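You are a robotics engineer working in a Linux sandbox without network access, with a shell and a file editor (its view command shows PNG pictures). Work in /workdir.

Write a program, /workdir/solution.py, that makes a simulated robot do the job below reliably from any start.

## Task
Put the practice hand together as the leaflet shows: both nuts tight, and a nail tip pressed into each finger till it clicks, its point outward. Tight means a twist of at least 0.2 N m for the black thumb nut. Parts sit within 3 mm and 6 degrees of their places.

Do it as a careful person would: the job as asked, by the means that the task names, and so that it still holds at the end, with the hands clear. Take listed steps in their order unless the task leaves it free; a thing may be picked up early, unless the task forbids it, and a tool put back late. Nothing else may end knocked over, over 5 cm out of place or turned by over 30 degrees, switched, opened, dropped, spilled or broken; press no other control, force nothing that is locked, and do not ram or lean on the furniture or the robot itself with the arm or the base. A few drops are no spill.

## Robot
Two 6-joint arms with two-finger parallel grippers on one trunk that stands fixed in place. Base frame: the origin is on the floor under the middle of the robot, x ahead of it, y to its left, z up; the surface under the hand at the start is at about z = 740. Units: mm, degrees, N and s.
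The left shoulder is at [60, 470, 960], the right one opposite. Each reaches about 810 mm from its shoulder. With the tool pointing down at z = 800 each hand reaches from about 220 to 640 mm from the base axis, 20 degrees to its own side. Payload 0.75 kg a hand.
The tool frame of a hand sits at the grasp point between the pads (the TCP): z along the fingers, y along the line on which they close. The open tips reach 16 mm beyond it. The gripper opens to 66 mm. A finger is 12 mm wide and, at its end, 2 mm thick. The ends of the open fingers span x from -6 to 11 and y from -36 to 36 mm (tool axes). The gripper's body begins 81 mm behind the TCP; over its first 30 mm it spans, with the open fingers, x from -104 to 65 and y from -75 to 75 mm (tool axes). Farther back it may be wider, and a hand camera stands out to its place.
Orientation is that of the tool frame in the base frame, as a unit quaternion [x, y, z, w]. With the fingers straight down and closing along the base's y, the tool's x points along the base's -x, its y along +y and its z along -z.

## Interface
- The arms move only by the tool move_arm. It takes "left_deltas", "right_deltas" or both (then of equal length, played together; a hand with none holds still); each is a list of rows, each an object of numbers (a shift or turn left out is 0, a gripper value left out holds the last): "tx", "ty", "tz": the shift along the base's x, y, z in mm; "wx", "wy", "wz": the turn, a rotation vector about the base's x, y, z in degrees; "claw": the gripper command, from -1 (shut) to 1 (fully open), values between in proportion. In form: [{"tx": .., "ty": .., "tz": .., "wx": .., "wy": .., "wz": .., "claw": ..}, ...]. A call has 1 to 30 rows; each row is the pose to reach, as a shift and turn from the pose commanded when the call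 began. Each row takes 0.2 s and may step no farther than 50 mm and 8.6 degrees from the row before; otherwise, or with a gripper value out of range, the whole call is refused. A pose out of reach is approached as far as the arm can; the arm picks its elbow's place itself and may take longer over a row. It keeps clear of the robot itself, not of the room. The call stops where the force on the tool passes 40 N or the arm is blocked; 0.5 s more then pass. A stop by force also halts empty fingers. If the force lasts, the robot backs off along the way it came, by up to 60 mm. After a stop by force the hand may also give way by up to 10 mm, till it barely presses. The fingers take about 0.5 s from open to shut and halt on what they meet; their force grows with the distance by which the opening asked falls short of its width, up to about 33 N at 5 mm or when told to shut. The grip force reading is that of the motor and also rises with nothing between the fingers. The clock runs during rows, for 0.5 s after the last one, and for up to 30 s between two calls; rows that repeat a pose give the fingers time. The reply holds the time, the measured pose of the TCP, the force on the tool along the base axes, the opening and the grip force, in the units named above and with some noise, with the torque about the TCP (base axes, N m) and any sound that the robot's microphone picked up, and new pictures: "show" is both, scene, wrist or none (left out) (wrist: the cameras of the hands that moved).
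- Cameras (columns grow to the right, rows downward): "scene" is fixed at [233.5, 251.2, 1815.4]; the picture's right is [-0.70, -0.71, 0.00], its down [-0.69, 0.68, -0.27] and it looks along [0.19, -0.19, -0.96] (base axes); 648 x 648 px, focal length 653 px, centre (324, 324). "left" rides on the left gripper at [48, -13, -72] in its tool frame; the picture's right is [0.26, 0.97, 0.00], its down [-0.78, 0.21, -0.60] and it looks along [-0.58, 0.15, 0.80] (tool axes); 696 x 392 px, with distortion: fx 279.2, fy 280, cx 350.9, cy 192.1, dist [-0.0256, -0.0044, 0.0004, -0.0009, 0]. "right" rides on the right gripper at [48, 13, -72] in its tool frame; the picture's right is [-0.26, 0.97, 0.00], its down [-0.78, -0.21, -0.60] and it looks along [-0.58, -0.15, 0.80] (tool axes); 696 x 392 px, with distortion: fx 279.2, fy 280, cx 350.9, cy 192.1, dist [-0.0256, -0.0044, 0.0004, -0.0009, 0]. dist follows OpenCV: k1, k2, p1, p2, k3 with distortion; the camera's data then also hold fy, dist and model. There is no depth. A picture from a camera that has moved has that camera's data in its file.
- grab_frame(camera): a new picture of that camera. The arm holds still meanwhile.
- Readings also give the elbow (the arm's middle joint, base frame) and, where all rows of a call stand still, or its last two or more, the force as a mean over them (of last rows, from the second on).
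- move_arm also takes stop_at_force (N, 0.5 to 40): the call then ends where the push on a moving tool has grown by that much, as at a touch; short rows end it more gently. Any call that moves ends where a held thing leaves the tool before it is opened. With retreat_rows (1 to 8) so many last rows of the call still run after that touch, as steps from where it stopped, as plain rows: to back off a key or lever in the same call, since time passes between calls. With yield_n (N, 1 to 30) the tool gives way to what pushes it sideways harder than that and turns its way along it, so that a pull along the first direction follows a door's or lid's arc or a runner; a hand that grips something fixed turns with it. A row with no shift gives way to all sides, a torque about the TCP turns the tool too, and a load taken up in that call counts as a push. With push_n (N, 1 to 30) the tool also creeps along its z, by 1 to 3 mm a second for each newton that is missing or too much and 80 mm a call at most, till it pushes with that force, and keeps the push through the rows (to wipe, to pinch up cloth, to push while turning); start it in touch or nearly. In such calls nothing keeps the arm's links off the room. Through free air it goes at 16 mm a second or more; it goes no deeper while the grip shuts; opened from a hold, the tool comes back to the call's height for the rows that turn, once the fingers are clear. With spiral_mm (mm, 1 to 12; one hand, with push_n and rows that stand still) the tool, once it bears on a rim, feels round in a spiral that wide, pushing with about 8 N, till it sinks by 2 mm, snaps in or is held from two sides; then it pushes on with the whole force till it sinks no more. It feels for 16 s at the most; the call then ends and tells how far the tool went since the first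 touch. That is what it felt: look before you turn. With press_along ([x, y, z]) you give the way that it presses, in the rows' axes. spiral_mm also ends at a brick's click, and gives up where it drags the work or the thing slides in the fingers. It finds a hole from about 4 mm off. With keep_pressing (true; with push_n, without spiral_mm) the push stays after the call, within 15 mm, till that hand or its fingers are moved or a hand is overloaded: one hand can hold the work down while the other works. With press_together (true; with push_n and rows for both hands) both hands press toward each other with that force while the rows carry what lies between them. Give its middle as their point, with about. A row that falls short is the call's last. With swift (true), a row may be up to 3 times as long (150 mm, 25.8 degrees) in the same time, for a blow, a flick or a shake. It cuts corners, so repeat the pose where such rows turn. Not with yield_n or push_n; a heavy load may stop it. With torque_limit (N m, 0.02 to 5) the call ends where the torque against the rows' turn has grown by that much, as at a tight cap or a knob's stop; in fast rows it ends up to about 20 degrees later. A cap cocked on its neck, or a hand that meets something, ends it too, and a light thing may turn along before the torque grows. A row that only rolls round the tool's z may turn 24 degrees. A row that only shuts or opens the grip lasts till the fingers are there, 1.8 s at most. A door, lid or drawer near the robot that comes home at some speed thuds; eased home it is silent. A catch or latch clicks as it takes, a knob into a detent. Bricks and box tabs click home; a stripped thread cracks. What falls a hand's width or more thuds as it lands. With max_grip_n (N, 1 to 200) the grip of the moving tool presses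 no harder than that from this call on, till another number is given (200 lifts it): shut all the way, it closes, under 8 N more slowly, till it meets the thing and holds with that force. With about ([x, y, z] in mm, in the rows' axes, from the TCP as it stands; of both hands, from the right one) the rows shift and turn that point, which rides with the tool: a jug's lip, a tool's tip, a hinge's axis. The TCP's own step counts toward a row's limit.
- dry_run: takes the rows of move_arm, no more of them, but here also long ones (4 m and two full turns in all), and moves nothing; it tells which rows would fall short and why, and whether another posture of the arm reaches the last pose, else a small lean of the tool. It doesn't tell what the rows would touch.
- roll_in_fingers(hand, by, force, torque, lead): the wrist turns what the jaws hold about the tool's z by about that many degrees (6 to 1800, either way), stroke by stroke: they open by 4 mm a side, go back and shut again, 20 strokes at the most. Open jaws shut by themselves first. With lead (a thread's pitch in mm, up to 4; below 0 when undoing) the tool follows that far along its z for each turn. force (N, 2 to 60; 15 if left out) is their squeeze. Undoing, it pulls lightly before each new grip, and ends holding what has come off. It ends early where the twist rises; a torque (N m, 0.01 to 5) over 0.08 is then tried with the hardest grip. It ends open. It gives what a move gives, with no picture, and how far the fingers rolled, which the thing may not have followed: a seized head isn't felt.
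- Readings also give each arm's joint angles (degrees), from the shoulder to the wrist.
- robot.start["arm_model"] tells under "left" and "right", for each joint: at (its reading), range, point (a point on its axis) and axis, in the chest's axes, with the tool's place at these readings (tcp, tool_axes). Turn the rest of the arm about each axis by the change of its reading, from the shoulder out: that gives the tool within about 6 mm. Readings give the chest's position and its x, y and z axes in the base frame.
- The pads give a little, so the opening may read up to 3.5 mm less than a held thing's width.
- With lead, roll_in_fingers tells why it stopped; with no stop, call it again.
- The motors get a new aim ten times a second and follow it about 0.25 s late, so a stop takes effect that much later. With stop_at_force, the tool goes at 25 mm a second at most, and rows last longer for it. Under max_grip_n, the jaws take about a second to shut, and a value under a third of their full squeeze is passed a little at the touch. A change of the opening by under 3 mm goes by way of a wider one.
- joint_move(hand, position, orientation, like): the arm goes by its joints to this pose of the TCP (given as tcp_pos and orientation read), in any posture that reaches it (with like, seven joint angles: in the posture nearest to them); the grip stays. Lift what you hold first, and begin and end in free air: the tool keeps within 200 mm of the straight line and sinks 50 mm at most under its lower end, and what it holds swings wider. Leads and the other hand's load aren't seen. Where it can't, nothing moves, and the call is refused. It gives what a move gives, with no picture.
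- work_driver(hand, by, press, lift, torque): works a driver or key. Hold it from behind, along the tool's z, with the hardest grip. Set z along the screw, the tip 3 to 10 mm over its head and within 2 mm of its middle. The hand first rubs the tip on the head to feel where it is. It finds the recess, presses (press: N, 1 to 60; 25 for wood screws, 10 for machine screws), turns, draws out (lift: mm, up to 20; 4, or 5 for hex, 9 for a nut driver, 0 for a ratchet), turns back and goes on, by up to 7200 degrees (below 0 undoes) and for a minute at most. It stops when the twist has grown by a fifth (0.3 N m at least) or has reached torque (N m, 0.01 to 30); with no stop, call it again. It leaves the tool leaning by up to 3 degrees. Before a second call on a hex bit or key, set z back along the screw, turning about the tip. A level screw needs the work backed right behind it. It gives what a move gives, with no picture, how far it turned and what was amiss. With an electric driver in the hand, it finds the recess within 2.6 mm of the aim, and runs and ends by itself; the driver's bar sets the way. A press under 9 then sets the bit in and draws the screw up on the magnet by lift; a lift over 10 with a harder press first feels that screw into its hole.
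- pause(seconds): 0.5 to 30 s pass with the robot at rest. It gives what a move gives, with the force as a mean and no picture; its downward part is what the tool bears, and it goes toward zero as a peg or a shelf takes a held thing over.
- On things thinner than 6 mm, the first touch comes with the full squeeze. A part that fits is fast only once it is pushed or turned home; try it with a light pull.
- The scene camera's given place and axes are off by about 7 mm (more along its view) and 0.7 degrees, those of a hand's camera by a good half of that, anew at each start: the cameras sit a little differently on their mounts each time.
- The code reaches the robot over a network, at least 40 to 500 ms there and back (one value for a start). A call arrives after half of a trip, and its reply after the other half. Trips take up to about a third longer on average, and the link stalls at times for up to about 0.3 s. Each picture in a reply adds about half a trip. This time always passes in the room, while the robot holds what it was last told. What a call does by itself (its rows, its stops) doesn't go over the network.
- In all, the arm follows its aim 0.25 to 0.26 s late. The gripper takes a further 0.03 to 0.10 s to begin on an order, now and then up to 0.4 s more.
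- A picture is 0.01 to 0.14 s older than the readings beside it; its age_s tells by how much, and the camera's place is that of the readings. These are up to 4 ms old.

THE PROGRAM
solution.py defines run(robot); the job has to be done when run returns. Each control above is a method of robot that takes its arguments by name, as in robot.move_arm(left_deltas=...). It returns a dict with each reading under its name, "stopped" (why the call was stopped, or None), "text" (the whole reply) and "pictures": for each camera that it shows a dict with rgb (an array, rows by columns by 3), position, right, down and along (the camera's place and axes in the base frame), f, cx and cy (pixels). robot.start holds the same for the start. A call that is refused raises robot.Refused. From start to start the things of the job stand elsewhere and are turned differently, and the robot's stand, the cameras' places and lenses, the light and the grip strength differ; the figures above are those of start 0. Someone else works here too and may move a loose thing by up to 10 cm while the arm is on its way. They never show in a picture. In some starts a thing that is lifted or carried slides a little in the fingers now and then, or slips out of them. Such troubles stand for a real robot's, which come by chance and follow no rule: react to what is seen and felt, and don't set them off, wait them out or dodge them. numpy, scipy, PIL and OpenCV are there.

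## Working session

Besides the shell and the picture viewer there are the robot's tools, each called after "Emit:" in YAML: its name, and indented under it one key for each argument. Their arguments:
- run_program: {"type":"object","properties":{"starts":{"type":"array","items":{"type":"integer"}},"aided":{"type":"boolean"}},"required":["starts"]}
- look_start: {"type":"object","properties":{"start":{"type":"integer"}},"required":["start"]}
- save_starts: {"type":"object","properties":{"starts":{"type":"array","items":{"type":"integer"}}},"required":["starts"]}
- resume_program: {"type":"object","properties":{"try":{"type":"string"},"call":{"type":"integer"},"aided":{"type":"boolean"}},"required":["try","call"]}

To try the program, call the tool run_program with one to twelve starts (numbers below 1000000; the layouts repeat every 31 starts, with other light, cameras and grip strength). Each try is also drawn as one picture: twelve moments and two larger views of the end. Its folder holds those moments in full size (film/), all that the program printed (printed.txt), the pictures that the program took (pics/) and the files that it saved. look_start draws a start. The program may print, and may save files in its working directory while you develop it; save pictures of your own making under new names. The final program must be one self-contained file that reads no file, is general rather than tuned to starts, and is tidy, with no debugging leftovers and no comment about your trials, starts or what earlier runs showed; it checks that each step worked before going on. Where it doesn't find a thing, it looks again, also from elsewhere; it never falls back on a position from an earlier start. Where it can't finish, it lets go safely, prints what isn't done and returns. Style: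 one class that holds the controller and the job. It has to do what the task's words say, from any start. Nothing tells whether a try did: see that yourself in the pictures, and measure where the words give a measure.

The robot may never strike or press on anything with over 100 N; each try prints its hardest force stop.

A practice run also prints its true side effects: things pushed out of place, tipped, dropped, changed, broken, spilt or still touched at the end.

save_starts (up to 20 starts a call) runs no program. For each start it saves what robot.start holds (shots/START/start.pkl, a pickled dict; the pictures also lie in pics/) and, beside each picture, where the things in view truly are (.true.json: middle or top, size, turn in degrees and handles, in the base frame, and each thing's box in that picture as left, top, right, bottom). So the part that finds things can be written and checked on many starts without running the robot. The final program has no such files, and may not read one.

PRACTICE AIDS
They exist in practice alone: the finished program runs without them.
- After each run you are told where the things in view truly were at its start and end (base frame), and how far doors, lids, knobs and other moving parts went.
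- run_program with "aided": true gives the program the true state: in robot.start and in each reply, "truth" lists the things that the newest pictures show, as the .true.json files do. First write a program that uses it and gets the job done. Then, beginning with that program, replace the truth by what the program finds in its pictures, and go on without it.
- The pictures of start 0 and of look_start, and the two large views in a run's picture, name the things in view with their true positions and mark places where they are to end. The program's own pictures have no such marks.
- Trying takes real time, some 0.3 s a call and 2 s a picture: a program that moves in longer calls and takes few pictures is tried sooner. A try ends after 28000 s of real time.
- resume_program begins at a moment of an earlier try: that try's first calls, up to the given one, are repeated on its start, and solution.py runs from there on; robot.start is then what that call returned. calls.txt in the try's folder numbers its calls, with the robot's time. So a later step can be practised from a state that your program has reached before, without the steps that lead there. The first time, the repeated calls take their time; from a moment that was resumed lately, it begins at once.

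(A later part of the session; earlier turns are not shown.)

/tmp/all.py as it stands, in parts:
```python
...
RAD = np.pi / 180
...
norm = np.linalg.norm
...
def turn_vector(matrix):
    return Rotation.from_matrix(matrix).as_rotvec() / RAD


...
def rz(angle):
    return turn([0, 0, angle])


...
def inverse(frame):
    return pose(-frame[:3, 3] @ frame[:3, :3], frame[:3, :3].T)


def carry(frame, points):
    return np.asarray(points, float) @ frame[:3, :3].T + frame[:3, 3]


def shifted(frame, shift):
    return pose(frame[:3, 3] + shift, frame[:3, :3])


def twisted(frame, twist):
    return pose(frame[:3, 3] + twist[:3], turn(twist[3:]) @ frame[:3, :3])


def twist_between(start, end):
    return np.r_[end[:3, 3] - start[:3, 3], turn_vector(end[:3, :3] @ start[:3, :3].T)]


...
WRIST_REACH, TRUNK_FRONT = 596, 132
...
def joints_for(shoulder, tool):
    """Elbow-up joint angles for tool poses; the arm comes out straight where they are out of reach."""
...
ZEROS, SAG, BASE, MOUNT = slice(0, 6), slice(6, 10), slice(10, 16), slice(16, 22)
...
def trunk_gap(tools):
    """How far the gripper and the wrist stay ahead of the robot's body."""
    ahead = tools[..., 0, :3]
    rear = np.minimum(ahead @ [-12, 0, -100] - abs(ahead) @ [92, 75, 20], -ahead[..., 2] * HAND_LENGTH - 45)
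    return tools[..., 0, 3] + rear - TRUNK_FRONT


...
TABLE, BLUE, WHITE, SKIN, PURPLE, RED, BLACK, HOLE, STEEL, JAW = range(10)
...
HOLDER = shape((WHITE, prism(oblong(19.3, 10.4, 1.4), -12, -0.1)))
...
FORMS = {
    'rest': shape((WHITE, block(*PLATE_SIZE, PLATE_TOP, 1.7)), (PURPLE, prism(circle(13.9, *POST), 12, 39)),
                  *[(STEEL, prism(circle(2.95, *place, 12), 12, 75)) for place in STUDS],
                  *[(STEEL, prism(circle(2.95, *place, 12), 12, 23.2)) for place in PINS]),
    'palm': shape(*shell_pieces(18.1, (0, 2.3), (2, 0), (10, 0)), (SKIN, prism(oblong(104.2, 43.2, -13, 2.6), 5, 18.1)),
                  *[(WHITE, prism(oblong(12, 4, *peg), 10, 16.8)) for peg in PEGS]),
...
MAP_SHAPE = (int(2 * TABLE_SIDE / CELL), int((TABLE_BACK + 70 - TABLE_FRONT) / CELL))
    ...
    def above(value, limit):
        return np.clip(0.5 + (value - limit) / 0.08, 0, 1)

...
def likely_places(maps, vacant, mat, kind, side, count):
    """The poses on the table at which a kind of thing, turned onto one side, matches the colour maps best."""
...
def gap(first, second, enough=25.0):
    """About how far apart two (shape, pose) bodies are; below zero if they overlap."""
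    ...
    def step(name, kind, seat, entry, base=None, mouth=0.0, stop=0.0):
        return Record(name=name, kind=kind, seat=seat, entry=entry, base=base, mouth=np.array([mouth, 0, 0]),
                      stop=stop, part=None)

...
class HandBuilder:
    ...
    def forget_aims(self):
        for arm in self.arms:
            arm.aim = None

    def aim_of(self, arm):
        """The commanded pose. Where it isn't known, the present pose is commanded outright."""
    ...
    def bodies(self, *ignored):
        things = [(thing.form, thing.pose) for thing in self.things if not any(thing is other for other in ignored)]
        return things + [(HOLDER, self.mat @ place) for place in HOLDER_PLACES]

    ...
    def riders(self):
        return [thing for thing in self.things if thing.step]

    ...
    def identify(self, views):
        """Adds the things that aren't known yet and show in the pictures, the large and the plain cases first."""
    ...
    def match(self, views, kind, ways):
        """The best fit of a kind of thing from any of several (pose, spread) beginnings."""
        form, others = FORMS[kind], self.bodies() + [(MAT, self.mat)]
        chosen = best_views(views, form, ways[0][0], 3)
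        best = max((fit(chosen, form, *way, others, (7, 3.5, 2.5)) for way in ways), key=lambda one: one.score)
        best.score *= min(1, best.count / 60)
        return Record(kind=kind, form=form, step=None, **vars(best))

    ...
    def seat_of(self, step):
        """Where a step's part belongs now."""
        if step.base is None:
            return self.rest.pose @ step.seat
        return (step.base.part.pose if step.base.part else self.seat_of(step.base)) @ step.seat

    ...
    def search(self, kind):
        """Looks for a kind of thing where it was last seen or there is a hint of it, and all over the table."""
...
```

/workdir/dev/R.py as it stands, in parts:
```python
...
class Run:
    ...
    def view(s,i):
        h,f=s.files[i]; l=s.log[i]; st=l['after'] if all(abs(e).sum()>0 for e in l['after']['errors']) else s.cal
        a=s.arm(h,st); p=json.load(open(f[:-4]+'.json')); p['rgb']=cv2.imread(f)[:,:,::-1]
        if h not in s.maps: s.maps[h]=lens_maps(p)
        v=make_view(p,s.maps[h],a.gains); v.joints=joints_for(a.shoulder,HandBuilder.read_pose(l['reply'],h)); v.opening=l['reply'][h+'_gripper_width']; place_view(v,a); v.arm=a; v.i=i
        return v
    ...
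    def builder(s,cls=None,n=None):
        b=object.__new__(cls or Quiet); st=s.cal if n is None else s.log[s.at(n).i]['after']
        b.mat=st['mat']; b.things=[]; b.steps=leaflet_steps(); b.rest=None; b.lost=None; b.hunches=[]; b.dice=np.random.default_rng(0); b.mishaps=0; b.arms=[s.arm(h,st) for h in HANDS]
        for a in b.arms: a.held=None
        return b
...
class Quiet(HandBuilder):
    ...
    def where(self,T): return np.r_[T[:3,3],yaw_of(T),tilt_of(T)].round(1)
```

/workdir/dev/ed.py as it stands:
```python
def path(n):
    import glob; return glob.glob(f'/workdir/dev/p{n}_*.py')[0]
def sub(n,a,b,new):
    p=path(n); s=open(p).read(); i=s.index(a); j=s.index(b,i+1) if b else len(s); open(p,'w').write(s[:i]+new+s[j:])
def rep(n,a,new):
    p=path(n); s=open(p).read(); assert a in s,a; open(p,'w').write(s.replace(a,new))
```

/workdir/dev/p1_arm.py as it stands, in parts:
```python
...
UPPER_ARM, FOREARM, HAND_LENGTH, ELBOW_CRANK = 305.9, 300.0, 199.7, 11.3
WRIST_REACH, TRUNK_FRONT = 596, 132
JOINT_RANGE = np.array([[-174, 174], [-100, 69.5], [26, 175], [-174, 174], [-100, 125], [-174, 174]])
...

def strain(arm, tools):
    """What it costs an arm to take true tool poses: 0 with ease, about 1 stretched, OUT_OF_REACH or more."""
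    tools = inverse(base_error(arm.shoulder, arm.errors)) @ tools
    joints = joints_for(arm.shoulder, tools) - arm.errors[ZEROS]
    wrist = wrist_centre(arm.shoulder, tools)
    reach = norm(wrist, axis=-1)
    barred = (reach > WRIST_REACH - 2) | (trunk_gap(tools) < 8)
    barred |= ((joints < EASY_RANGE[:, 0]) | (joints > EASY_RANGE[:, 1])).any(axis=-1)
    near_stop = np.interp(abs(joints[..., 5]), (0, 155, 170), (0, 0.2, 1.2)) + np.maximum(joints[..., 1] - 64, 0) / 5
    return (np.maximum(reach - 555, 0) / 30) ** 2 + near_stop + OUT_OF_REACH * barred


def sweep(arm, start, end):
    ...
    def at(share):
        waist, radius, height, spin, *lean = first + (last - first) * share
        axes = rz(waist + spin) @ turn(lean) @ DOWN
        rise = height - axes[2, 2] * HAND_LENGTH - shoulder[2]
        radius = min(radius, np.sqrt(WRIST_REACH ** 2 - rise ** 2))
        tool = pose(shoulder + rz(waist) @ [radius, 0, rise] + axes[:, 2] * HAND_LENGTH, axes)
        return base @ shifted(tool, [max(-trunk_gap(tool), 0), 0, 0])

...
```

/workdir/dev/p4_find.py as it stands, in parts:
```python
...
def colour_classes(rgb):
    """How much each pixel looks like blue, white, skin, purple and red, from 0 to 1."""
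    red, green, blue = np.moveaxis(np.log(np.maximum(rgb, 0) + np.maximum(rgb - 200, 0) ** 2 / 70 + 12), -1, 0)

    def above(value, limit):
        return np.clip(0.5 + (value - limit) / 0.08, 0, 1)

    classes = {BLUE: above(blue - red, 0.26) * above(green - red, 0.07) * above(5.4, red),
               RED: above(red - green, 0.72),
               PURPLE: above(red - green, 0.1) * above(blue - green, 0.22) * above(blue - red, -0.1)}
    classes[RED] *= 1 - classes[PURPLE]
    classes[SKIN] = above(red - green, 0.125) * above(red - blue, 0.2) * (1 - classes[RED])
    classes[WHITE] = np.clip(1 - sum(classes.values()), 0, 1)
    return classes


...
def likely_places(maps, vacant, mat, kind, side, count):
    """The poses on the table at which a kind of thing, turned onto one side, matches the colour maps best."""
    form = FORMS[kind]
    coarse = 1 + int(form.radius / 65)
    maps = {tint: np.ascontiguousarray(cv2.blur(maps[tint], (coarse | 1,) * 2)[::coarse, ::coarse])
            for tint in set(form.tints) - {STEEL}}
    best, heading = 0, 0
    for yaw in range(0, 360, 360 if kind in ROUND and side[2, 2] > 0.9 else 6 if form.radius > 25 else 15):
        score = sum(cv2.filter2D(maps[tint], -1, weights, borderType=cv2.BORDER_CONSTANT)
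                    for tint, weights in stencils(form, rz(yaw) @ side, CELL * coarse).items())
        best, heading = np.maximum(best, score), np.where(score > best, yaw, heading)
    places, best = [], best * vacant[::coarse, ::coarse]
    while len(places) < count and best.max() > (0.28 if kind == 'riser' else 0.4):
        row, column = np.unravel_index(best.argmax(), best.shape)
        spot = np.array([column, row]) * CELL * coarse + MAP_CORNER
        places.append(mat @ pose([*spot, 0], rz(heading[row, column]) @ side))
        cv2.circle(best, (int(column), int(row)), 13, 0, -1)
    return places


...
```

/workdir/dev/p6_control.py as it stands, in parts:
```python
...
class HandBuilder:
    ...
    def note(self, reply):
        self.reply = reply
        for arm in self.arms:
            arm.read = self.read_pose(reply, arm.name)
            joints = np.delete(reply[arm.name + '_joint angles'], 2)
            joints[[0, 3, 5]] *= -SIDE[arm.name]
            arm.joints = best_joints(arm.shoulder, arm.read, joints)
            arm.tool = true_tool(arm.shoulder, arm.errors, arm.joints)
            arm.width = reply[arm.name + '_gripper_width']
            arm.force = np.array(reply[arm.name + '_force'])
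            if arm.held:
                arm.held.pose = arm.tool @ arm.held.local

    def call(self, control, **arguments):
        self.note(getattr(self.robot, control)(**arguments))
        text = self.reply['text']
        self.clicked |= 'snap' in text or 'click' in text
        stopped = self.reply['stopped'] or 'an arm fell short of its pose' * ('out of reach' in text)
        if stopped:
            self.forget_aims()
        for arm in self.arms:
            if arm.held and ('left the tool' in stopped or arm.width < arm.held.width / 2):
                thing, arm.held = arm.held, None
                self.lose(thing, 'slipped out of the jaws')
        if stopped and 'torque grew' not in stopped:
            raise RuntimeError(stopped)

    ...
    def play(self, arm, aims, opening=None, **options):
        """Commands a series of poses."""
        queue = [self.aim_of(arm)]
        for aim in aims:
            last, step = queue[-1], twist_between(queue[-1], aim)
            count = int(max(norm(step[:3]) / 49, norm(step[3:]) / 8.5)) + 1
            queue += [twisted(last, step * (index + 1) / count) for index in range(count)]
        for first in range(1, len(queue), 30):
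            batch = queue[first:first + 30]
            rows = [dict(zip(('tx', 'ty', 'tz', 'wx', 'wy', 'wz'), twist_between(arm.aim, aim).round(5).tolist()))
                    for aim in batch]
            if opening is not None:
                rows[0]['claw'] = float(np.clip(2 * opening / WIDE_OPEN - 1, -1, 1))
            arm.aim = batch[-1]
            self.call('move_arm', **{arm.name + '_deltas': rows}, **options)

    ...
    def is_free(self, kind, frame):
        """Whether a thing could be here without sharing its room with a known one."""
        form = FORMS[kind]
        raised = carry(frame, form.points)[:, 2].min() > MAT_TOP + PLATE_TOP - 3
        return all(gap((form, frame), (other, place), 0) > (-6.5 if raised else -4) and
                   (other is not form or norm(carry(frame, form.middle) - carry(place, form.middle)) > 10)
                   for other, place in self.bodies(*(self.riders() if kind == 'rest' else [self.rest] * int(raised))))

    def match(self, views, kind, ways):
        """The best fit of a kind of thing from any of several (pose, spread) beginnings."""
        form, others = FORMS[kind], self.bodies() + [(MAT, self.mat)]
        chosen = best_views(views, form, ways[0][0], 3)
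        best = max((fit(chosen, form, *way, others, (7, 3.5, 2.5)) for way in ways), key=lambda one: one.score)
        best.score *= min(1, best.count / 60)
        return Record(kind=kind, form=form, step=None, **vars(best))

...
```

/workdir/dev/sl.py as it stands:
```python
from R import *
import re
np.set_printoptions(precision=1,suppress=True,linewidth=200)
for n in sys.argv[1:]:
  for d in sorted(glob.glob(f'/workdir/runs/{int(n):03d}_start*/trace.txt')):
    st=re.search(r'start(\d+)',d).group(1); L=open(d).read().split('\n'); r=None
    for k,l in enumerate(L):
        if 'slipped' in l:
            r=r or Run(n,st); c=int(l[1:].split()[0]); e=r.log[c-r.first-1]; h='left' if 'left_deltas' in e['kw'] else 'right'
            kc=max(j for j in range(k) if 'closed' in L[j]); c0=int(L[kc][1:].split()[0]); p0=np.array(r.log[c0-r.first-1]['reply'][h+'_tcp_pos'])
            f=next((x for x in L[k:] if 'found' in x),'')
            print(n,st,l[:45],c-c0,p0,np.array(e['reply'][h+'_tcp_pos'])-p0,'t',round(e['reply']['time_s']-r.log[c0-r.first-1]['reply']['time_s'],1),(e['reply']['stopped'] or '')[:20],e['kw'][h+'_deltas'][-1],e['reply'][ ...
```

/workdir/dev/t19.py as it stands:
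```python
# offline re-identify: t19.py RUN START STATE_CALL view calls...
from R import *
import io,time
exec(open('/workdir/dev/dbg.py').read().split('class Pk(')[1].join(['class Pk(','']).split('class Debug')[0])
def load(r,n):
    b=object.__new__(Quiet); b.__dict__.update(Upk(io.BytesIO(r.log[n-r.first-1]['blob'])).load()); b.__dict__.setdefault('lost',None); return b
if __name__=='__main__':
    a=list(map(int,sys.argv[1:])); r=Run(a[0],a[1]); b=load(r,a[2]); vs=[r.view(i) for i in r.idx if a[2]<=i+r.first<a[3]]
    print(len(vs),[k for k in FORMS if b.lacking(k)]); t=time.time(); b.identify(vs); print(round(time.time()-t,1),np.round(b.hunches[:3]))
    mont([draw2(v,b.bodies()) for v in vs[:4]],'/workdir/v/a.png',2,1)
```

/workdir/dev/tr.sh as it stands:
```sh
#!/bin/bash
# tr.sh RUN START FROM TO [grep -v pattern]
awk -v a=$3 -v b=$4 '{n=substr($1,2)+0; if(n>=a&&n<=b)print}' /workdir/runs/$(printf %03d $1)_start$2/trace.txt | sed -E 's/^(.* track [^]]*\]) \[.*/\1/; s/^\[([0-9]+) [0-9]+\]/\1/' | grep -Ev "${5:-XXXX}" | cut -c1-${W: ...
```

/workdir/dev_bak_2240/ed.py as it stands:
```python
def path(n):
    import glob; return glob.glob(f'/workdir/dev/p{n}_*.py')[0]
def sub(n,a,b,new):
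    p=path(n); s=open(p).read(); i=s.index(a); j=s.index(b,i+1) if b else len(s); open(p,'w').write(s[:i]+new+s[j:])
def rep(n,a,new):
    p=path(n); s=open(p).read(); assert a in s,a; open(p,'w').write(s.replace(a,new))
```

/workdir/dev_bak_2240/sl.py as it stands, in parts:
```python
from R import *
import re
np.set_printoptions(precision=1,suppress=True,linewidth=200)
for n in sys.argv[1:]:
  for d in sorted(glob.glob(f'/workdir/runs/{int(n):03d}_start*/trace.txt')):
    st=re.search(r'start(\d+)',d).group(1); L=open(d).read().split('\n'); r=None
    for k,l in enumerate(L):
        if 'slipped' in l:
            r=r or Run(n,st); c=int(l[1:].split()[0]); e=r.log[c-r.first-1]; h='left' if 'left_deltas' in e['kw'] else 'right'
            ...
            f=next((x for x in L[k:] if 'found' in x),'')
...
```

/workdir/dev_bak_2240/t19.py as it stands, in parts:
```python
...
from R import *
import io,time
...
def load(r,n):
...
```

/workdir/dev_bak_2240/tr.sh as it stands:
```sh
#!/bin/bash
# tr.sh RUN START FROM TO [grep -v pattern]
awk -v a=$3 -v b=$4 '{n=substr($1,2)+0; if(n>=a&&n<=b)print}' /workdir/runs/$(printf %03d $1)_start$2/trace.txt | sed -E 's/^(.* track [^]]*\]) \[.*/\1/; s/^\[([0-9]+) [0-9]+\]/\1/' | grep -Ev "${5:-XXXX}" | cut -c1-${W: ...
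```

View /workdir/v/a.png

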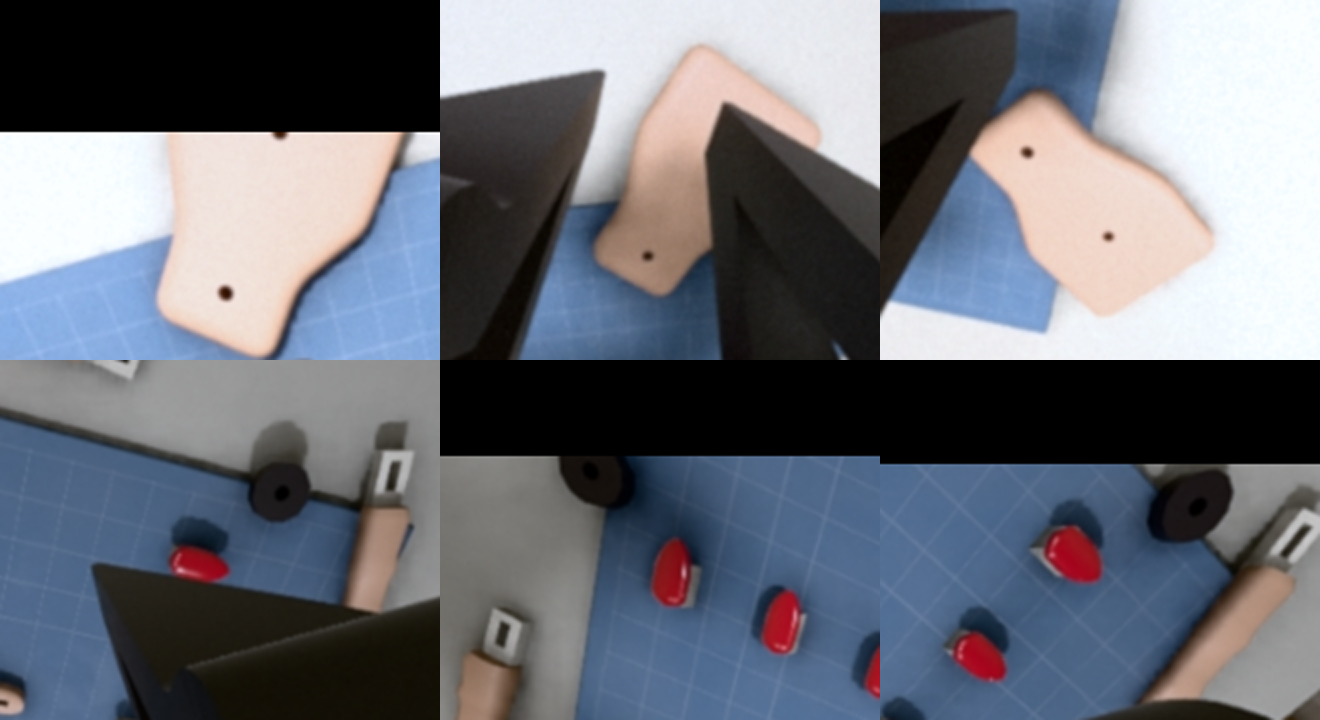

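```bash
cd /workdir/dev; cat > t31.py <<'EOF'
from R import *
n,st,K=sys.argv[1:4]; r=Run(n,st); b=r.builder(); last=max(i for i in r.idx if not all(abs(e).sum()>0 for e in r.log[i]['before']['errors'])); vs=[r.view(i) for i in r.idx if i<=last]
om=b.matches
def mm(views,maps,kind,side):
    f=om(views,maps,kind,side)
    if kind==K and side[2,2]>.9:
        print([(round(float(m.score),2),*map(int,b.where(m.pose)[[0,1,3,4]])) for m in f])
        print([b.where(p)[[0,1,3]].round() for p in likely_places(maps,np.ones(MAP_SHAPE),b.mat,kind,side,6)])
        cv2.imwrite(sys.argv[4],np.vstack([(np.clip(m,-1,1).T*127+128) for m in (maps[FORMS[K].tints[0]],maps[HOLE])]).astype(np.uint8))
    return f
b.matches=mm; b.say=lambda *a:0; b.identify(vs)
EOF
python3 t31.py 28 25 dome /tmp/a.png; python3 t31.py 28 28 nut /tmp/b.png; python3 -c "
import cv2,numpy as np
cv2.imwrite('/workdir/v/a.png',np.hstack([cv2.imread('/tmp/a.png'),cv2.imread('/tmp/b.png')]))"
```

```text
[(0.74, 550, 206, 179, 0)]
[array([550., 206., 179.])]
[(0.88, 423, -426, -1, 0)]
[array([ 424., -428.,   -0.])]
```

View /workdir/v/a.png

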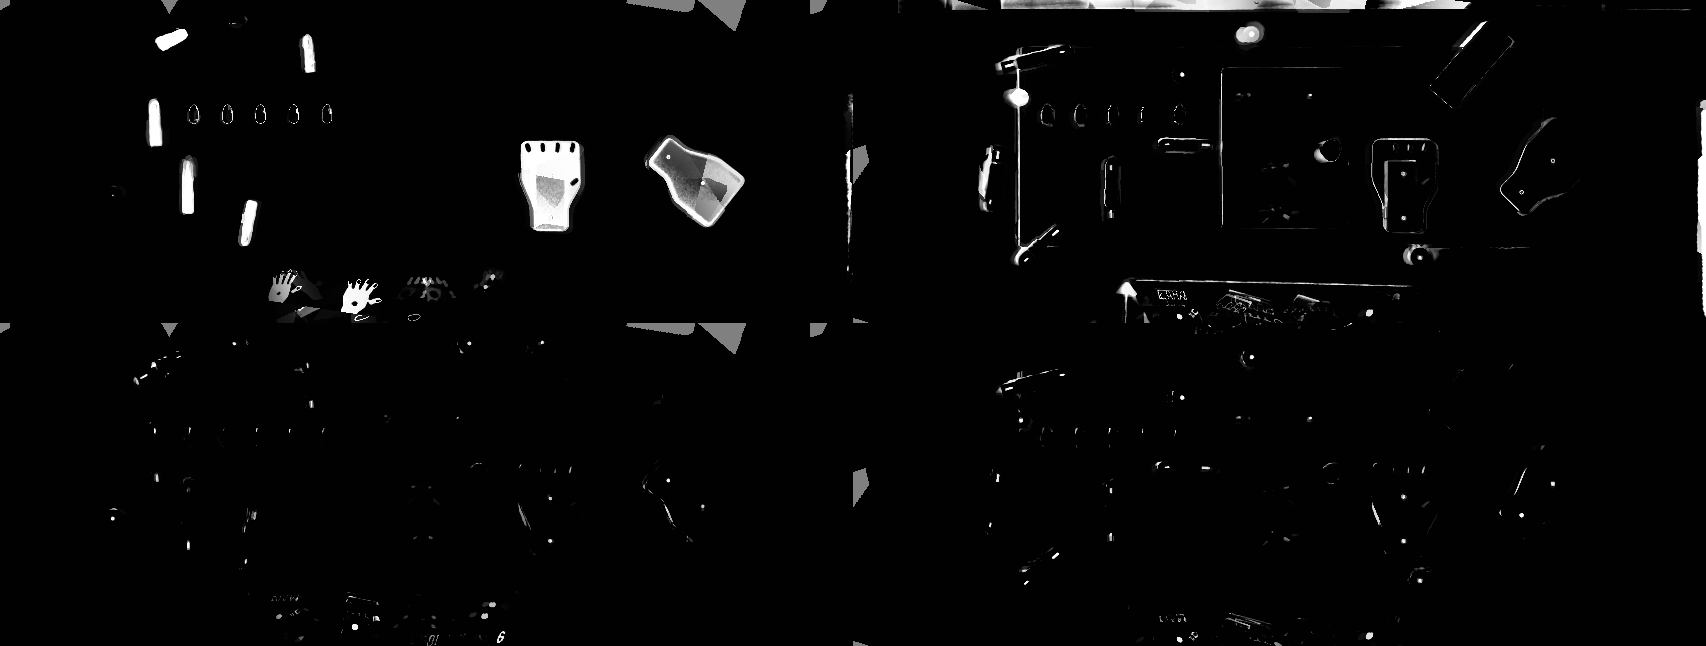

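```bash
cd /workdir/dev; python3 - <<'EOF'
from ed import *
rep(4,"best.max() > (0.28 if kind == 'riser' else 0.4):","best.max() > 0.24:")
rep(4,"""    classes[SKIN] = above(red - green, 0.125) * above(red - blue, 0.2) * (1 - classes[RED])""",
"""    paleness = 0.04 * above(green, 5.4)
    classes[SKIN] = above(red - green, 0.125 - paleness) * above(red - blue, 0.2 - paleness) * (1 - classes[RED])""")
sub(6,"        return all(gap((form, frame), (other, place), 0) > (-6.5","    def match(",
"""        others = self.bodies(*(self.riders() if kind == 'rest' else [self.rest] * int(raised)))
        return all(gap((form, frame), (other, place), 0) > (-6.5 if raised or other is HOLDER else -4) and
                   (other is not form or norm(carry(frame, form.middle) - carry(place, form.middle)) > 10)
                   for other, place in others)

""")
# wrist singularity
rep(1,"WRIST_REACH, TRUNK_FRONT = 596, 132","WRIST_REACH, TRUNK_FRONT = 596, 140")
rep(1,"""def strain(arm, tools):""",'''def wrist_margin(joints):
    """By how many degrees the tool may still tip outward before the wrist is near flipping over."""
    twist, bend = joints[..., 3] * RAD, joints[..., 4]
    return bend * (np.cos(twist) + 0.4 * abs(np.sin(twist))) - 14


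def strain(arm, tools):''')
rep(1,"barred = (reach > WRIST_REACH - 2) | (trunk_gap(tools) < 8)","barred = (reach > WRIST_REACH - 2) | (trunk_gap(tools) < 8) | (wrist_margin(joints) < 6)")
rep(1,"""        return base @ shifted(tool, [max(-trunk_gap(tool), 0), 0, 0])""",
"""        tipping = max(-wrist_margin(joints_for(shoulder, tool) - arm.errors[ZEROS]), 0)
        tool = twisted(tool, np.r_[0, 0, 0, rz(waist)[:, 1] * tipping])
        return base @ shifted(tool, [max(-trunk_gap(tool), 0), 0, 0])""")
# small shortfalls are borne
sub(6,"        stopped = self.reply['stopped'] or 'an arm fell","        for arm in self.arms:\n            if arm.held and",
"""        stopped, short = self.reply['stopped'] or '', 'out of reach' in text
        if short and any(arm.aim is not None and norm(twist_between(arm.aim, arm.read)) > 30 for arm in self.arms):
            stopped = stopped or 'an arm fell short of its pose'
        if stopped or short:
            self.forget_aims()
""")
sub(6,"            batch = queue[first:first + 30]","            if opening is not None:",
"""            start, batch = self.aim_of(arm), queue[first:first + 30]
            rows = [dict(zip(('tx', 'ty', 'tz', 'wx', 'wy', 'wz'), twist_between(start, aim).round(5).tolist()))
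                    for aim in batch]
""")
EOF
W=170 bash tr.sh 28 20 368 446 'approach'; 
```

```text
369 track thumb 0.84 145 [0.3 0.32 -0.21 0.66 0.31 0.04]
377 closed 12.1 24.3 [-2.22 -1.05 0.52 -0.34 0.04 -0.51]
378 TROUBLE the thumb slipped out of the jaws
387 found thumb 0.97 [643. -275.2 741.6 96.4 2.4]
387 MOVE thumb 6.8 right [-31.25 0. 3.5] [-16. 0. 179.] [556.2 -489.1 740. -149. 0.] relay
390 track thumb 0.87 144 [0.15 1.01 -0.69 0.78 0.67 -0.31]
395 closed 12.1 24.0 [-1.24 -0.14 -0.22 -0.2 0.34 0.33]
397 TROUBLE the thumb slipped out of the jaws
406 found thumb 0.98 [593.7 -355.6 747.4 135.4 8.5]
406 MOVE thumb 5.5 right [4.75 0. 11.5] [0. 25. 0.] [348.5 68.3 785.7 -157.9 0.2] 
408 track thumb 0.89 168 [0.44 0.64 -1.3 1.26 -0.3 0.35]
413 closed 0.0 17.0 [-2.11 -1.38 -4.67 -0.1 0.88 -0.07]
413 TROUBLE the jaws missed the thumb
415 MOVE thumb 7.9 right [4.75 0. 11.5] [-9. 10. -1.] [581.7 -513.7 740. 1. 0.] relay
417 track thumb 0.91 182 [0.6 -0.51 -0.73 -1.8 1.89 -0.22]
422 closed 0.0 18.5 [-1.95 -1.33 -4.53 0.03 0.32 -0.03]
422 TROUBLE the jaws missed the thumb
424 TROUBLE the thumb is out of reach
426 MOVE thumb 7.8 right [4.75 0. 11.5] [-9. 0. 0.] [380.8 -467.2 740. 31. 0.] relay
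428 track thumb 0.94 149 [2.82 2.19 -0.33 -2.39 1.62 -2.83]
433 closed 0.0 18.7 [-3.86 -1.92 -9.42 -0.33 0.86 -0.06]
433 TROUBLE the jaws missed the thumb
435 MOVE thumb 7.8 right [4.75 0. 11.5] [-9. 0. 0.] [556.7 -514.1 740. 1. 0.] relay
437 track thumb 0.94 144 [1.16 0.61 0.07 -1.02 0.94 -1.32]
442 closed 0.0 18.5 [-0.79 -0.45 -4.42 -0.17 0.36 0.27]
442 TROUBLE the jaws missed the thumb
444 MOVE thumb 7.9 right [4.75 0. 11.5] [-9. 0. 0.] [556.7 -514.1 740. 1. 0.] relay
446 track thumb 0.94 152 [6.17 4.17 0.15 -0.95 0.61 -1.56]
446 MOVE thumb 4.3 right [4.75 0. 7.5] [0. 18. 0.] [348.5 68.3 785.7 -157.9 0.2] 
```

```bash
cd /workdir/dev; W=170 bash tr.sh 28 27 935 1040 'track (rest|nail)|press' | head -50
```

```text
935 track long finger 0.83 40 [-0.51 0.09 -0.01 -0.01 -0.02 0.25]
942 approach [5.4 0.6 -4.4] [3.5 0.1 -3.5] [1.3 -0.2 -1.1] [0.9 -0.4 -0.9] [-5.7 -0.5 -19.1] [-3.6 2.4 0.1]
945 track long finger 1.0 27 [0.01 -0.15 -0. 0. 0. -0.2]
947 track long finger 0.81 49 [0.55 0.45 0.06 0. 0. -0.59]
952 TROUBLE stopped in row 2 (right hand): the force on the tool passed its limit at 40 N (the readings are from after the stop); the commanded pose is now the measured o
961 MOVE nail of the middle finger 0.4 right [0.8 0. 0.5] [0. 0. 180.] [376.3 -37.2 796.4 -100. 0.4] 
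968 approach [2.5 0.5 -7.4] [2. 0.3 -2.1] [0.9 0.5 -0.9] [-0.4 0.3 -0.2] [-0.2 0.3 0.3]
969 closed 12.8 31.7 [-0.77 -0.07 -0.3 -0.17 0.36 0.46]
972 track long finger 0.86 121 [-0.03 -0.52 -0.09 -0.07 0.02 0.33]
978 approach [2.8 -0. -7.7] [3.7 -0. -1.3] [1.9 0.2 0.9] [1.1 0.1 0.6] [-0.5 0.3 0.7] [0.4 -0.1 -0.1]
979 enter [0.72 0.46 6.35] [-3.2 -4.3 1.]
987 track long finger 0.89 115 [-0.48 0.17 -0.15 -0.03 -0.01 -0.48]
993 TEXT right hand out of reach, : row 1 (row 1: joint 2 at its end (1 is at the shoulder); short by 8.0 mm and 0.0 degrees)
993 TROUBLE an arm fell short of its pose
1002 MOVE nail of the middle finger 0.6 right [0.8 0. 0.5] [0. 0. 180.] [374.8 -37.7 796.2 -100.3 0.5] 
1008 approach [3.9 -1.8 -7.2] [1.6 -1.6 -1.7] [-0.3 -0.2 -0.7] [-0.4 -0. -0.1]
1009 closed 12.8 32.0 [-0.64 -0.03 -0.58 -0.3 0.08 -0.23]
1012 track long finger 0.89 112 [0.11 0.03 -0.04 -0. -0.01 -0.05]
1016 approach [3.2 -0.4 -6.6] [0.8 -0.1 -2.4] [0.5 -0.2 -0.8] [0.1 -0.1 -0.2]
1017 enter [-0.02 0.1 6.1] [-5.3 -7.6 1.]
1021 TEXT heard: snap
1021 seated [-0.29 -0.65 -0.82]
1025 MOVE nail of the ring finger 0.4 right [0.8 0. 0.5] [0. 0. 180.] [416. -27. 797. -86.3 0.5] 
1032 approach [3.6 0.3 -7.] [1.2 -0. -1.9] [0.7 -0. -0.5] [-0.4 -0.1 -0.] [-0.2 -0. 0.2]
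1033 closed 12.8 31.7 [-1.71 -0.37 0.22 0.16 0.06 0.18]
1036 TROUBLE the nail of the ring finger has shifted in the jaws
```

```bash
cd /workdir/dev; python3 - <<'EOF'
from R import *
np.set_printoptions(precision=1,suppress=True,linewidth=200)
r=Run(28,27)
for c in [*range(936,944),*range(948,953),*range(988,994)]:
    e=r.log[c-1]; j=e['reply']['right_joint angles']; d=e['kw'].get('right_deltas',[{}])
    print(c,e['control'][:5],j,e['reply']['right_tcp_pos'],e['reply']['right_force'],np.array(list(d[0].values())),e['aims'][1][:3,3] if e['aims'][1] is not None else None)
EOF
python3 sl.py 28 | cut -c1-150
```

```text
936 move_ [57.1, 62.5, 0.0, 32.6, -5.7, 104.5, -25.3] [361.5, -39.2, 832.1] [-6.3, -10.8, 0.2] [  1.9  30.9 -49.3  -0.6   0.9  -0. ] [362.5 -32.9 842.9]
937 move_ [57.1, 64.4, 0.0, 30.7, -5.6, 103.6, -25.1] [364.2, -34.3, 821.3] [3.4, 6.6, 0.5] [ 1.8  2.8 -8.8  0.6 -0.4  0. ] [364.3 -30.1 834.2]
938 move_ [57.1, 65.4, 0.0, 28.7, -5.6, 104.5, -25.0] [364.9, -32.4, 820.4] [-6.8, -11.4, 0.6] [ 1.5  3.1 -3.1  0.   0.   0. ] [365.8 -27.  831.1]
939 move_ [57.2, 67.1, 0.0, 25.9, -5.6, 105.7, -24.9] [365.9, -30.4, 818.0] [-7.9, -11.0, -0.4] [ 1.1  1.8 -2.5  0.   0.   0. ] [366.9 -25.2 828.6]
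940 move_ [57.2, 67.5, 0.0, 25.2, -5.6, 106.1, -24.9] [366.0, -30.0, 817.8] [-7.0, -10.7, 0.8] [ 0.6  0.6 -0.8  0.   0.   0. ] [367.4 -24.6 827.8]
941 move_ [57.2, 66.7, 0.0, 22.7, -5.7, 107.2, -25.6] [369.4, -24.8, 836.4] [-15.0, -22.3, 5.0] [ 3.9 -1.9 -0.6  0.   0.   0. ] [371.4 -26.4 827.2]
942 move_ [57.2, 66.6, 0.0, 21.3, -5.7, 106.7, -25.6] [373.2, -19.2, 843.5] [-14.7, -21.2, 9.5] [  1.1   1.1 -13.3   0.    0.    0. ] [372.5 -25.4 813.8]
943 move_ [57.2, 62.9, 0.0, 32.0, -5.5, 99.6, -24.9] [369.9, -23.8, 825.3] [2.6, 3.6, 1.0] [-2.5  5.2 21.2  3.2 -2.1 -0.3] [370.  -20.2 835.1]
948 move_ [57.0, 63.7, 0.0, 31.6, -4.8, 103.6, -24.4] [361.9, -35.0, 823.1] [-5.2, -7.2, 1.5] [  3.2  -1.6 -11.6   0.    0.   -1.1] [366.6 -33.3 832. ]
949 move_ [56.9, 66.5, 0.0, 27.3, -4.7, 105.1, -24.3] [364.7, -31.8, 817.1] [-6.6, -10.9, -0.6] [ 3.5  3.8 -4.2  0.   0.   0. ] [370.1 -29.5 827.8]
950 move_ [56.8, 66.8, 0.0, 23.6, -4.8, 106.9, -24.4] [368.6, -27.1, 831.0] [-13.7, -19.3, 4.5] [1.9 1.8 0.  0.  0.  0. ] [372.  -27.6 827.9]
951 move_ [56.8, 66.4, 0.0, 21.5, -4.8, 107.2, -24.4] [372.4, -21.1, 844.7] [-19.7, -29.8, 8.3] [ 0.7  0.7 -9.5  0.   0.   0. ] [372.7 -26.9 818.4]
952 move_ [56.8, 67.0, 0.0, 22.5, -4.9, 105.1, -24.4] [374.5, -19.4, 832.5] [6.3, 9.1, -0.4] [  1.6   1.8 -18.7   0.    0.    0. ] [374.2 -25.1 799.7]
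988 move_ [57.0, 62.4, 0.0, 32.6, -5.3, 104.9, -25.0] [360.2, -39.7, 832.7] [-7.2, -11.4, -0.1] [-10.4 -42.3  -8.2 -23.8   5.2  -0.5] [360.9 -34.9 841.8]
989 move_ [57.1, 64.4, 0.0, 30.5, -5.3, 105.1, -24.9] [361.8, -37.2, 823.4] [-7.3, -12.2, -0.1] [ 1.3  2.1 -8.5  0.4 -0.3  0. ] [362.2 -32.8 833.3]
990 move_ [57.1, 67.7, 0.0, 24.4, -5.3, 107.4, -24.8] [364.7, -31.8, 820.2] [1.1, 0.5, 1.3] [ 2.5  5.6 -5.1  0.   0.   0. ] [364.7 -27.2 828.3]
991 move_ [57.2, 66.3, 0.0, 21.2, -5.4, 108.7, -24.8] [369.1, -23.5, 848.4] [-16.6, -27.2, 7.1] [ 0.9  2.2 -2.7  0.   0.   0. ] [365.6 -25.  825.6]
992 move_ [57.2, 67.1, 0.0, 21.9, -5.4, 106.0, -25.0] [372.1, -19.1, 835.4] [-12.4, -19.9, 9.5] [  1.8   2.3 -21.9   0.    0.    0. ] [367.3 -22.7 803.6]
993 move_ [57.2, 67.1, 0.0, 22.3, -5.4, 105.8, -25.0] [371.8, -19.6, 833.4] [-11.9, -19.5, 10.6] [  0.7   1.2 -12.6   0.    0.    0. ] [368.1 -21.5 791. ]
28 20 [378 667] TROUBLE the thumb slipped out of th 1 [ 627.9 -304.3  761.3] [-0.8 -0.3 17.7] t 1.8  6 0.0  thumb 0.97 [643. -275.2 741.6 96.4 2.4]
28 20 [397 710] TROUBLE the thumb slipped out of th 2 [ 629.7 -304.4  762.8] [ -56.1 -105.1   49.4] t 5.2 stopped in row 14 (r 20 0.0  thumb 0.98 [593
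```

```bash
cd /workdir/dev; n=$(grep -m1 "MOVE nail of the middle" ../runs/028_start27/trace.txt | cut -d' ' -f1 | tr -d '['); W=130 bash tr.sh 28 27 $n 936 'track (rest)' | head -30;  W=130 bash tr.sh 28 27 969 988 'track (rest)' ; W=130 bash tr.sh 28 27 1033 1130 'track (rest)|approach' | head -40
```

```text
900 MOVE nail of the middle finger 0.1 right [0.8 0. 0.5] [0. 0. 180.] [382.7 -38.5 796.8 -94.6 0.6] 
902 track nail 0.99 82 [0.77 0.17 -0.55 -0.05 0.59 0.92]
907 approach [2.2 0.3 -7.2] [1. 0.2 -1.6] [0.7 0. -1.] [0.1 0.1 -0.4] [0.2 0.1 -0.2]
908 closed 12.8 32.2 [-0.33 -0.2 -0.42 0.12 0.24 0.32]
911 track nail 0.86 73 [0.02 0.35 -0.07 -0.17 -0.21 -0.11]
911 track long finger 0.91 106 [-2.16 0.28 -0.32 -0.22 -0.1 -3.54]
916 approach [2.1 -0.6 -7.5] [1.1 -0.6 -2.2] [-0.3 -0.4 -1.2] [-0.6 -0.3 -0.4] [-0.2 0.1 -0.]
917 enter [0.49 0.89 6.33] [-4. -6.1 1.6]
918 press 3 [0.49 0.89 6.33] -> [-0.89 -1.28 4.9] [0.6 0.1 1.] 12.8
919 press 7 [-0.89 -1.28 4.9] -> [-0.56 -0.59 3.38] [-2.4 -3.9 5.8] 12.8
920 press 12 [-0.56 -0.59 3.38] -> [-0.82 -1.16 1.23] [-1.9 -2.2 8.6] 12.8
921 press 16 [-0.82 -1.16 1.23] -> [-0.05 -1.07 0.9] [-1.9 -2.9 13.5] 12.8
922 press 20 [-0.05 -1.07 0.9] -> [-0.52 -1. -0.36] [-0.7 -1.2 15.1] 13.0
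925 track nail 0.99 60 [0.43 1.16 0.38 23.25 -3.65 1.94]
925 track long finger 0.9 115 [-0.77 0.01 -0.39 -0.14 0.02 -1.44]
932 approach [6. 0.3 -6.4] [4.8 -0.4 -2.1] [-1.2 -0.4 -10.2] [-4.6 0.6 -7.9] [-5.9 0.7 -11.5] [-3.5 2.2 0.2]
935 track nail 0.98 59 [-0.05 -0.08 -0.06 -0.61 0.1 0.55]
935 track long finger 0.83 40 [-0.51 0.09 -0.01 -0.01 -0.02 0.25]
969 closed 12.8 31.7 [-0.77 -0.07 -0.3 -0.17 0.36 0.46]
972 track nail 0.87 74 [0.05 0.11 -0.21 -0.55 -0.05 -0.07]
972 track long finger 0.86 121 [-0.03 -0.52 -0.09 -0.07 0.02 0.33]
978 approach [2.8 -0. -7.7] [3.7 -0. -1.3] [1.9 0.2 0.9] [1.1 0.1 0.6] [-0.5 0.3 0.7] [0.4 -0.1 -0.1]
979 enter [0.72 0.46 6.35] [-3.2 -4.3 1.]
980 press 3 [0.72 0.46 6.35] -> [0.59 0.32 5.96] [-0.3 -2.1 2.9] 12.8
981 press 7 [0.59 0.32 5.96] -> [-0.01 -1.06 4.14] [-2.7 -4.9 4.5] 12.8
982 press 12 [-0.01 -1.06 4.14] -> [0.26 -0.29 2.71] [0.6 -0.1 6.9] 12.8
983 press 16 [0.26 -0.29 2.71] -> [0.09 -1.59 1.06] [2.1 2.3 9.4] 12.8
984 press 20 [0.09 -1.59 1.06] -> [0.35 -1.47 0.2] [0.7 0.3 13.9] 12.8
987 track nail 0.98 63 [0.38 0.86 0.38 23.63 -4.78 1.41]
987 track long finger 0.89 115 [-0.48 0.17 -0.15 -0.03 -0.01 -0.48]
1033 closed 12.8 31.7 [-1.71 -0.37 0.22 0.16 0.06 0.18]
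1036 track nail 0.84 64 [1.66 0.78 2.92 34.7 0.18 2.21]
1036 TROUBLE the nail of the ring finger has shifted in the jaws
1038 track nail 0.99 61 [-0.69 -1.77 5. -13.39 -6.81 -1.16]
1044 track nail 0.69 88 [2.58 -0.98 0.5 1.08 0.24 -2.07]
1044 MOVE nail of the ring finger 0.6 right [0.8 0. 0.5] [0. 0. 180.] [416. -27. 797. -86.3 0.5] 
1046 track nail 0.84 82 [0.22 0.35 0.05 0.09 0.55 -0.06]
1051 closed 12.8 31.6 [-0.17 -0.46 -0.23 -0.06 -0.14 -0.28]
1054 track nail 0.81 58 [1.46 1.07 2.25 33.75 1.84 0.19]
1054 TROUBLE the nail of the ring finger has shifted in the jaws
1056 track nail 0.77 61 [-0.11 -0.32 0.06 -0.35 -0.19 0.24]
1062 track nail 0.77 87 [0.82 -2.11 0.05 -0.42 0.04 -1.83]
1062 MOVE nail of the ring finger 0.8 right [0.8 0. 0.5] [0. 0. 0.] [416. -27. 797. -86.3 0.5] 
1064 track nail 0.61 78 [-1.45 -0.88 0.29 0.63 0.04 2.99]
1070 closed 12.8 32.0 [-1.52 0.25 -0.3 0.2 0.04 0.05]
1073 track nail 0.98 41 [-1.07 -4.18 0.37 16.13 -0.79 -0.02]
1073 track medium finger 0.94 59 [0.02 -0.3 -0.06 0.04 0.04 -0.2]
1075 track nail 0.96 43 [0.08 -0.03 -0.07 -0.09 -0.24 0.25]
1075 track medium finger 0.88 96 [-0.4 -0.32 -0.05 -0.14 -0.13 0.05]
1077 track nail 0.96 41 [-0.08 -0.02 0.03 0.08 -0.1 -0.27]
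1079 track nail 0.95 41 [-0.05 0.04 0.04 -0.43 0.05 -0.06]
1079 track medium finger 0.74 151 [1.13 0.51 -1.14 -0.41 -0.26 -0.46]
1083 TEXT right hand out of reach, : row 2 (row 2: joint 2 at its end (1 is at the shoulder); short by 15.0 mm and 0.0 degrees)
1083 TROUBLE an arm fell short of its pose
1086 track nail 0.94 39 [0.01 -0.03 -0.1 -0.73 0.21 0.14]
1092 track nail 0.66 76 [0.64 0.11 0.27 -0.13 -0.16 1.66]
1092 TROUBLE the nail does not lie as it was put down
1100 found nail 0.85 [337.7 -128.8 748.5 88.7 0.6]
1100 MOVE nail of the ring finger 0.5 right [0.8 0. 0.5] [0. 0. 0.] [416.4 -27.5 796.1 -86.8 0.7] 
1102 track nail 0.65 74 [0.58 -0.4 0.09 -1.71 -0.69 2.12]
1107 closed 12.8 31.7 [0.59 -0.11 -0.42 -0.04 -0.12 0.22]
1110 track nail 0.95 39 [-1.07 -5.25 0.16 10.53 -3.71 4.27]
1110 track medium finger 0.93 55 [-0.3 -0.35 -0.02 0.02 0.03 -0.38]
1112 track nail 0.95 43 [-0.04 -0.08 -0.09 0.71 -0.34 -0.28]
1112 track medium finger 0.96 102 [-0.09 -0.25 0.26 -0.11 -0.06 0.21]
1117 TEXT right hand out of reach, : row 2 (row 2: joint 2 at its end (1 is at the shoulder); short by 15.0 mm and 0.0 degrees)
1117 TROUBLE an arm fell short of its pose
1120 track nail 0.91 42 [0.04 0.09 -0. 0.38 0.09 -0.27]
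1126 track nail 0.29 76 [3.03 0.22 0.09 0.03 -0. 0.35]
1126 TROUBLE the nail does not lie as it was put down
```

```bash
cd /workdir/dev; cat > t33.py <<'EOF'
# nail tries in the finger's frame
from t19 import *
import re
np.set_printoptions(precision=1,suppress=True,linewidth=200)
rows=[]
for n in sys.argv[1:]:
  for d in sorted(glob.glob(f'/workdir/runs/{int(n):03d}_start*/trace.txt')):
    st=re.search(r'start(\d+)',d).group(1); r=None; on=False; cur=None
    for l in open(d):
        m=re.match(r'\[(\d+) (\d+)\] (.*)',l)
        if not m: continue
        t=m.group(3).strip(); V=[np.array(x.split(),float) for x in re.findall(r'\[([^]]*)\]',t)]
        if t.startswith('MOVE'): on='nail' in t; cur=None; k=0
        if not on: continue
        if t.startswith('enter'):
            r=r or Run(n,st); b=load(r,int(m.group(1))); step=next(s for s in b.steps if not s.part); S=b.seat_of(step); k+=1
            cur=dict(id=f'{n}:{st}:{m.group(1)} {step.name[12:15]}{k}',e=V[0]@S[:3,:3],a=turn_vector((inverse(S)@b.move.thing.pose)[:3,:3]),z=[],f=[],ok=0,R=S[:3,:3],k=k); rows.append(cur)
        if t.startswith('press') and cur:
            cur['z'].append(V[1][2]); cur['f'].append(V[2][2]); cur.setdefault('p',V[1]@cur['R'])
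        if 'snap' in t and cur: cur['ok']=1
for c in sorted(rows,key=lambda c:(c['ok'],c['e'][1])):
    if c['k']<3: print(c['ok'],c['id'],c['e'],c['a'].round().astype(int),c['p'][:2],np.array(c['z']))
EOF
python3 t33.py 26 28 | sed 's/  */ /g; s/\[ /[/g'
```

```text
Traceback (most recent call last):
  File "/workdir/dev/t33.py", line 12, in <module>
    t=m.group(3).strip(); V=[np.array(x.split(),float) for x in re.findall(r'\[([^]]*)\]',t)]
                             ~~~~~~~~^^^^^^^^^^^^^^^^^
ValueError: could not convert string to float: '-0.09,'
```

```bash
cd /workdir/dev; sed -i "s/np.array(x.split(),float)/np.array(x.replace(',',' ').split(),float)/" t33.py; python3 t33.py 26 28 | sed 's/  */ /g; s/\[ /[/g'
```

```text
0 28:26:1015 rin1 [0.4 -0.1 6.3] [0 0 0] [0.7 -0.2] [5.5 4.5 4.2 4.1 4. ]
0 28:27:1156 rin1 [-0.8 0.2 5.6] [0 0 0] [1.1 -0.9] [0. -0.5 -0.6 -0.6 -0.7]
0 28:27:1416 rin1 [-0.4 0.3 6.2] [0 0 0] [0.4 -0.1] [4. 3.9 3.6 3.4 3.4]
0 26:46:947 rin1 [-0.7 0.3 6.9] [0 0 0] [-0.3 0.1] [5.8 4. ]
0 28:27:917 mid1 [-1. 0.4 6.3] [0 0 0] [1.4 -0.7] [4.9 3.4 1.2 0.9 -0.4]
0 26:10:670 ind1 [-0.6 0.5 5.9] [0 0 0] [0.3 0.1] [4.5 3.2 3.3 3.2 3.1 2.9 2.9]
0 26:10:773 rin1 [-1.3 0.6 6.7] [0 0 0] [2.2 -0.4] [4.1 2.9 3. 2.8 2.6 2.5 2.3]
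0 28:26:1028 rin2 [-0.7 0.6 6.1] [0 0 0] [0.5 0.4] [4.8 4.5 4.1 4.1 4. ]
0 28:27:1432 rin2 [0.1 0.6 5.9] [0 0 0] [1.1 -0.9] [3.5 3. 2.7 2.6 2.5]
0 28:27:979 mid1 [-0.6 0.7 6.3] [0 0 0] [-0.4 0.6] [6. 4.1 2.7 1.1 0.2]
0 28:27:1175 rin2 [-1.2 0.8 6.2] [0 0 0] [2.8 -2.6] [1.5 0.1 -0.1 -0.1 -0.2]
1 28:18:1164 thu1 [-1.4 -1.8 5.4] [-1 1 0] [0.3 1.9] [4.7 3.8 2.9 0. ]
1 26:46:870 thu1 [-1.1 -1.1 6.5] [0 0 0] [0.6 1.8] [4.7 3.9 2.4 -0.6]
1 26:10:644 thu1 [-0.2 -0.6 6.7] [0 0 0] [-0.2 -0.5] [4.1 3.3 0.8]
1 26:6:713 thu1 [-1.5 -0.6 5.9] [0 0 0] [0.6 0.4] [4. 3.6 2.8 0.2]
1 28:26:941 thu1 [-1.6 -0.5 6.7] [0 0 0] [0.5 0.9] [5. 4.2 2.7 -0.7]
1 28:17:1275 thu1 [-0.1 -0.4 6.8] [0 0 0] [0.9 0.1] [5.1 3.7 2.6 0.5]
1 28:27:868 thu1 [-1.1 -0.4 7.2] [0 0 0] [1.5 0.5] [5.8 5. 4. 2.4 0.2]
1 28:26:966 ind1 [-1.1 -0.2 5.9] [0 0 0] [0.7 0.1] [4.9 4.2 2.3 -0.3]
1 28:18:1189 ind1 [-1.1 -0.2 5.8] [0 0 0] [0.8 -0.6] [4.8 3.7 1.8 -1.4]
1 26:10:708 ind1 [-0.4 -0.2 5.7] [0 0 0] [0.7 -0. ] [2.9 2.4 1.8 -0.1 -2.2]
1 28:17:1298 ind1 [-1. -0.1 6.9] [0 0 0] [0. -0.2] [4.7 3.3 1.9 -0.8]
1 28:27:1017 mid1 [-0.1 0. 6.1] [0 0 0] [0.1 0.3] [5.6 4.4 2.7 -0.8]
1 28:27:892 ind1 [-0.2 0.1 6.6] [0 0 0] [0.4 0.4] [5.8 4.8 3.1 0.9]
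1 28:26:990 mid1 [-1.6 0.1 6.3] [0 0 0] [0.5 -0.1] [5.2 4.3 2.9 1.1]
1 26:10:747 mid1 [-1.1 0.2 5.8] [0 0 0] [0.6 0.1] [4.3 3.8 1.8 -1.9]
1 26:6:793 rin1 [-0.9 0.2 6.7] [0 0 0] [0.7 -0.9] [4.8 4.3 2. -0.8]
1 28:17:1322 mid1 [-1.1 0.3 6.9] [0 0 0] [0.7 -0.1] [5.6 4.6 3. -0.1]
1 28:26:1067 lit1 [-0.7 0.3 6.1] [0 0 -1] [-0.4 0.6] [5.2 4. 2.9 -0.3]
1 26:6:738 ind1 [-0.3 0.3 6.5] [0 0 0] [-0. 0.5] [4.9 4.4 3. 0.8]
1 28:18:1267 lit1 [-0.2 0.3 6.3] [0 0 0] [-0. 0.6] [4.1 3.5 -0.7]
1 28:18:1212 mid1 [-0.9 0.3 7.1] [0 0 0] [-0.3 -0.1] [5.8 4.3 2.1 -1. ]
1 26:46:921 mid1 [-0.5 0.4 6.7] [0 0 0] [-0.4 0.2] [5.7 4.1 2.3 1.1]
1 28:18:1243 rin1 [-0.4 0.4 6.1] [0 0 0] [0.6 0. ] [4.9 4.7 3.1 -0.2]
1 26:46:959 rin2 [-0.8 0.5 6.4] [0 0 0] [0.7 -0.3] [4.7 4.5 2.6 -0.2]
1 26:46:896 ind1 [-1.2 0.6 6.9] [0 0 0] [0.2 0.3] [5.9 4.9 2.4 1.4]
1 26:6:765 mid1 [-0.2 0.7 6.5] [0 0 0] [-0.3 0.9] [6.1 4.9 3.4 0.9]
1 28:17:1345 rin1 [-0.9 0.7 7.3] [0 0 0] [1.2 -1.2] [5.4 4.4 3.2 0.5]
1 26:46:986 lit1 [-0.4 0.8 6.5] [0 0 0] [0.2 0.1] [5.3 4.4 2.6 -0.3]
1 28:17:1370 lit1 [-0.4 0.9 6.7] [0 0 0] [0. -0.2] [3.4 2.4 -0.6]
1 26:6:820 lit1 [-0.2 1.4 6.5] [0 0 0] [0.8 -0.4] [5.1 3.7 0.5]
```

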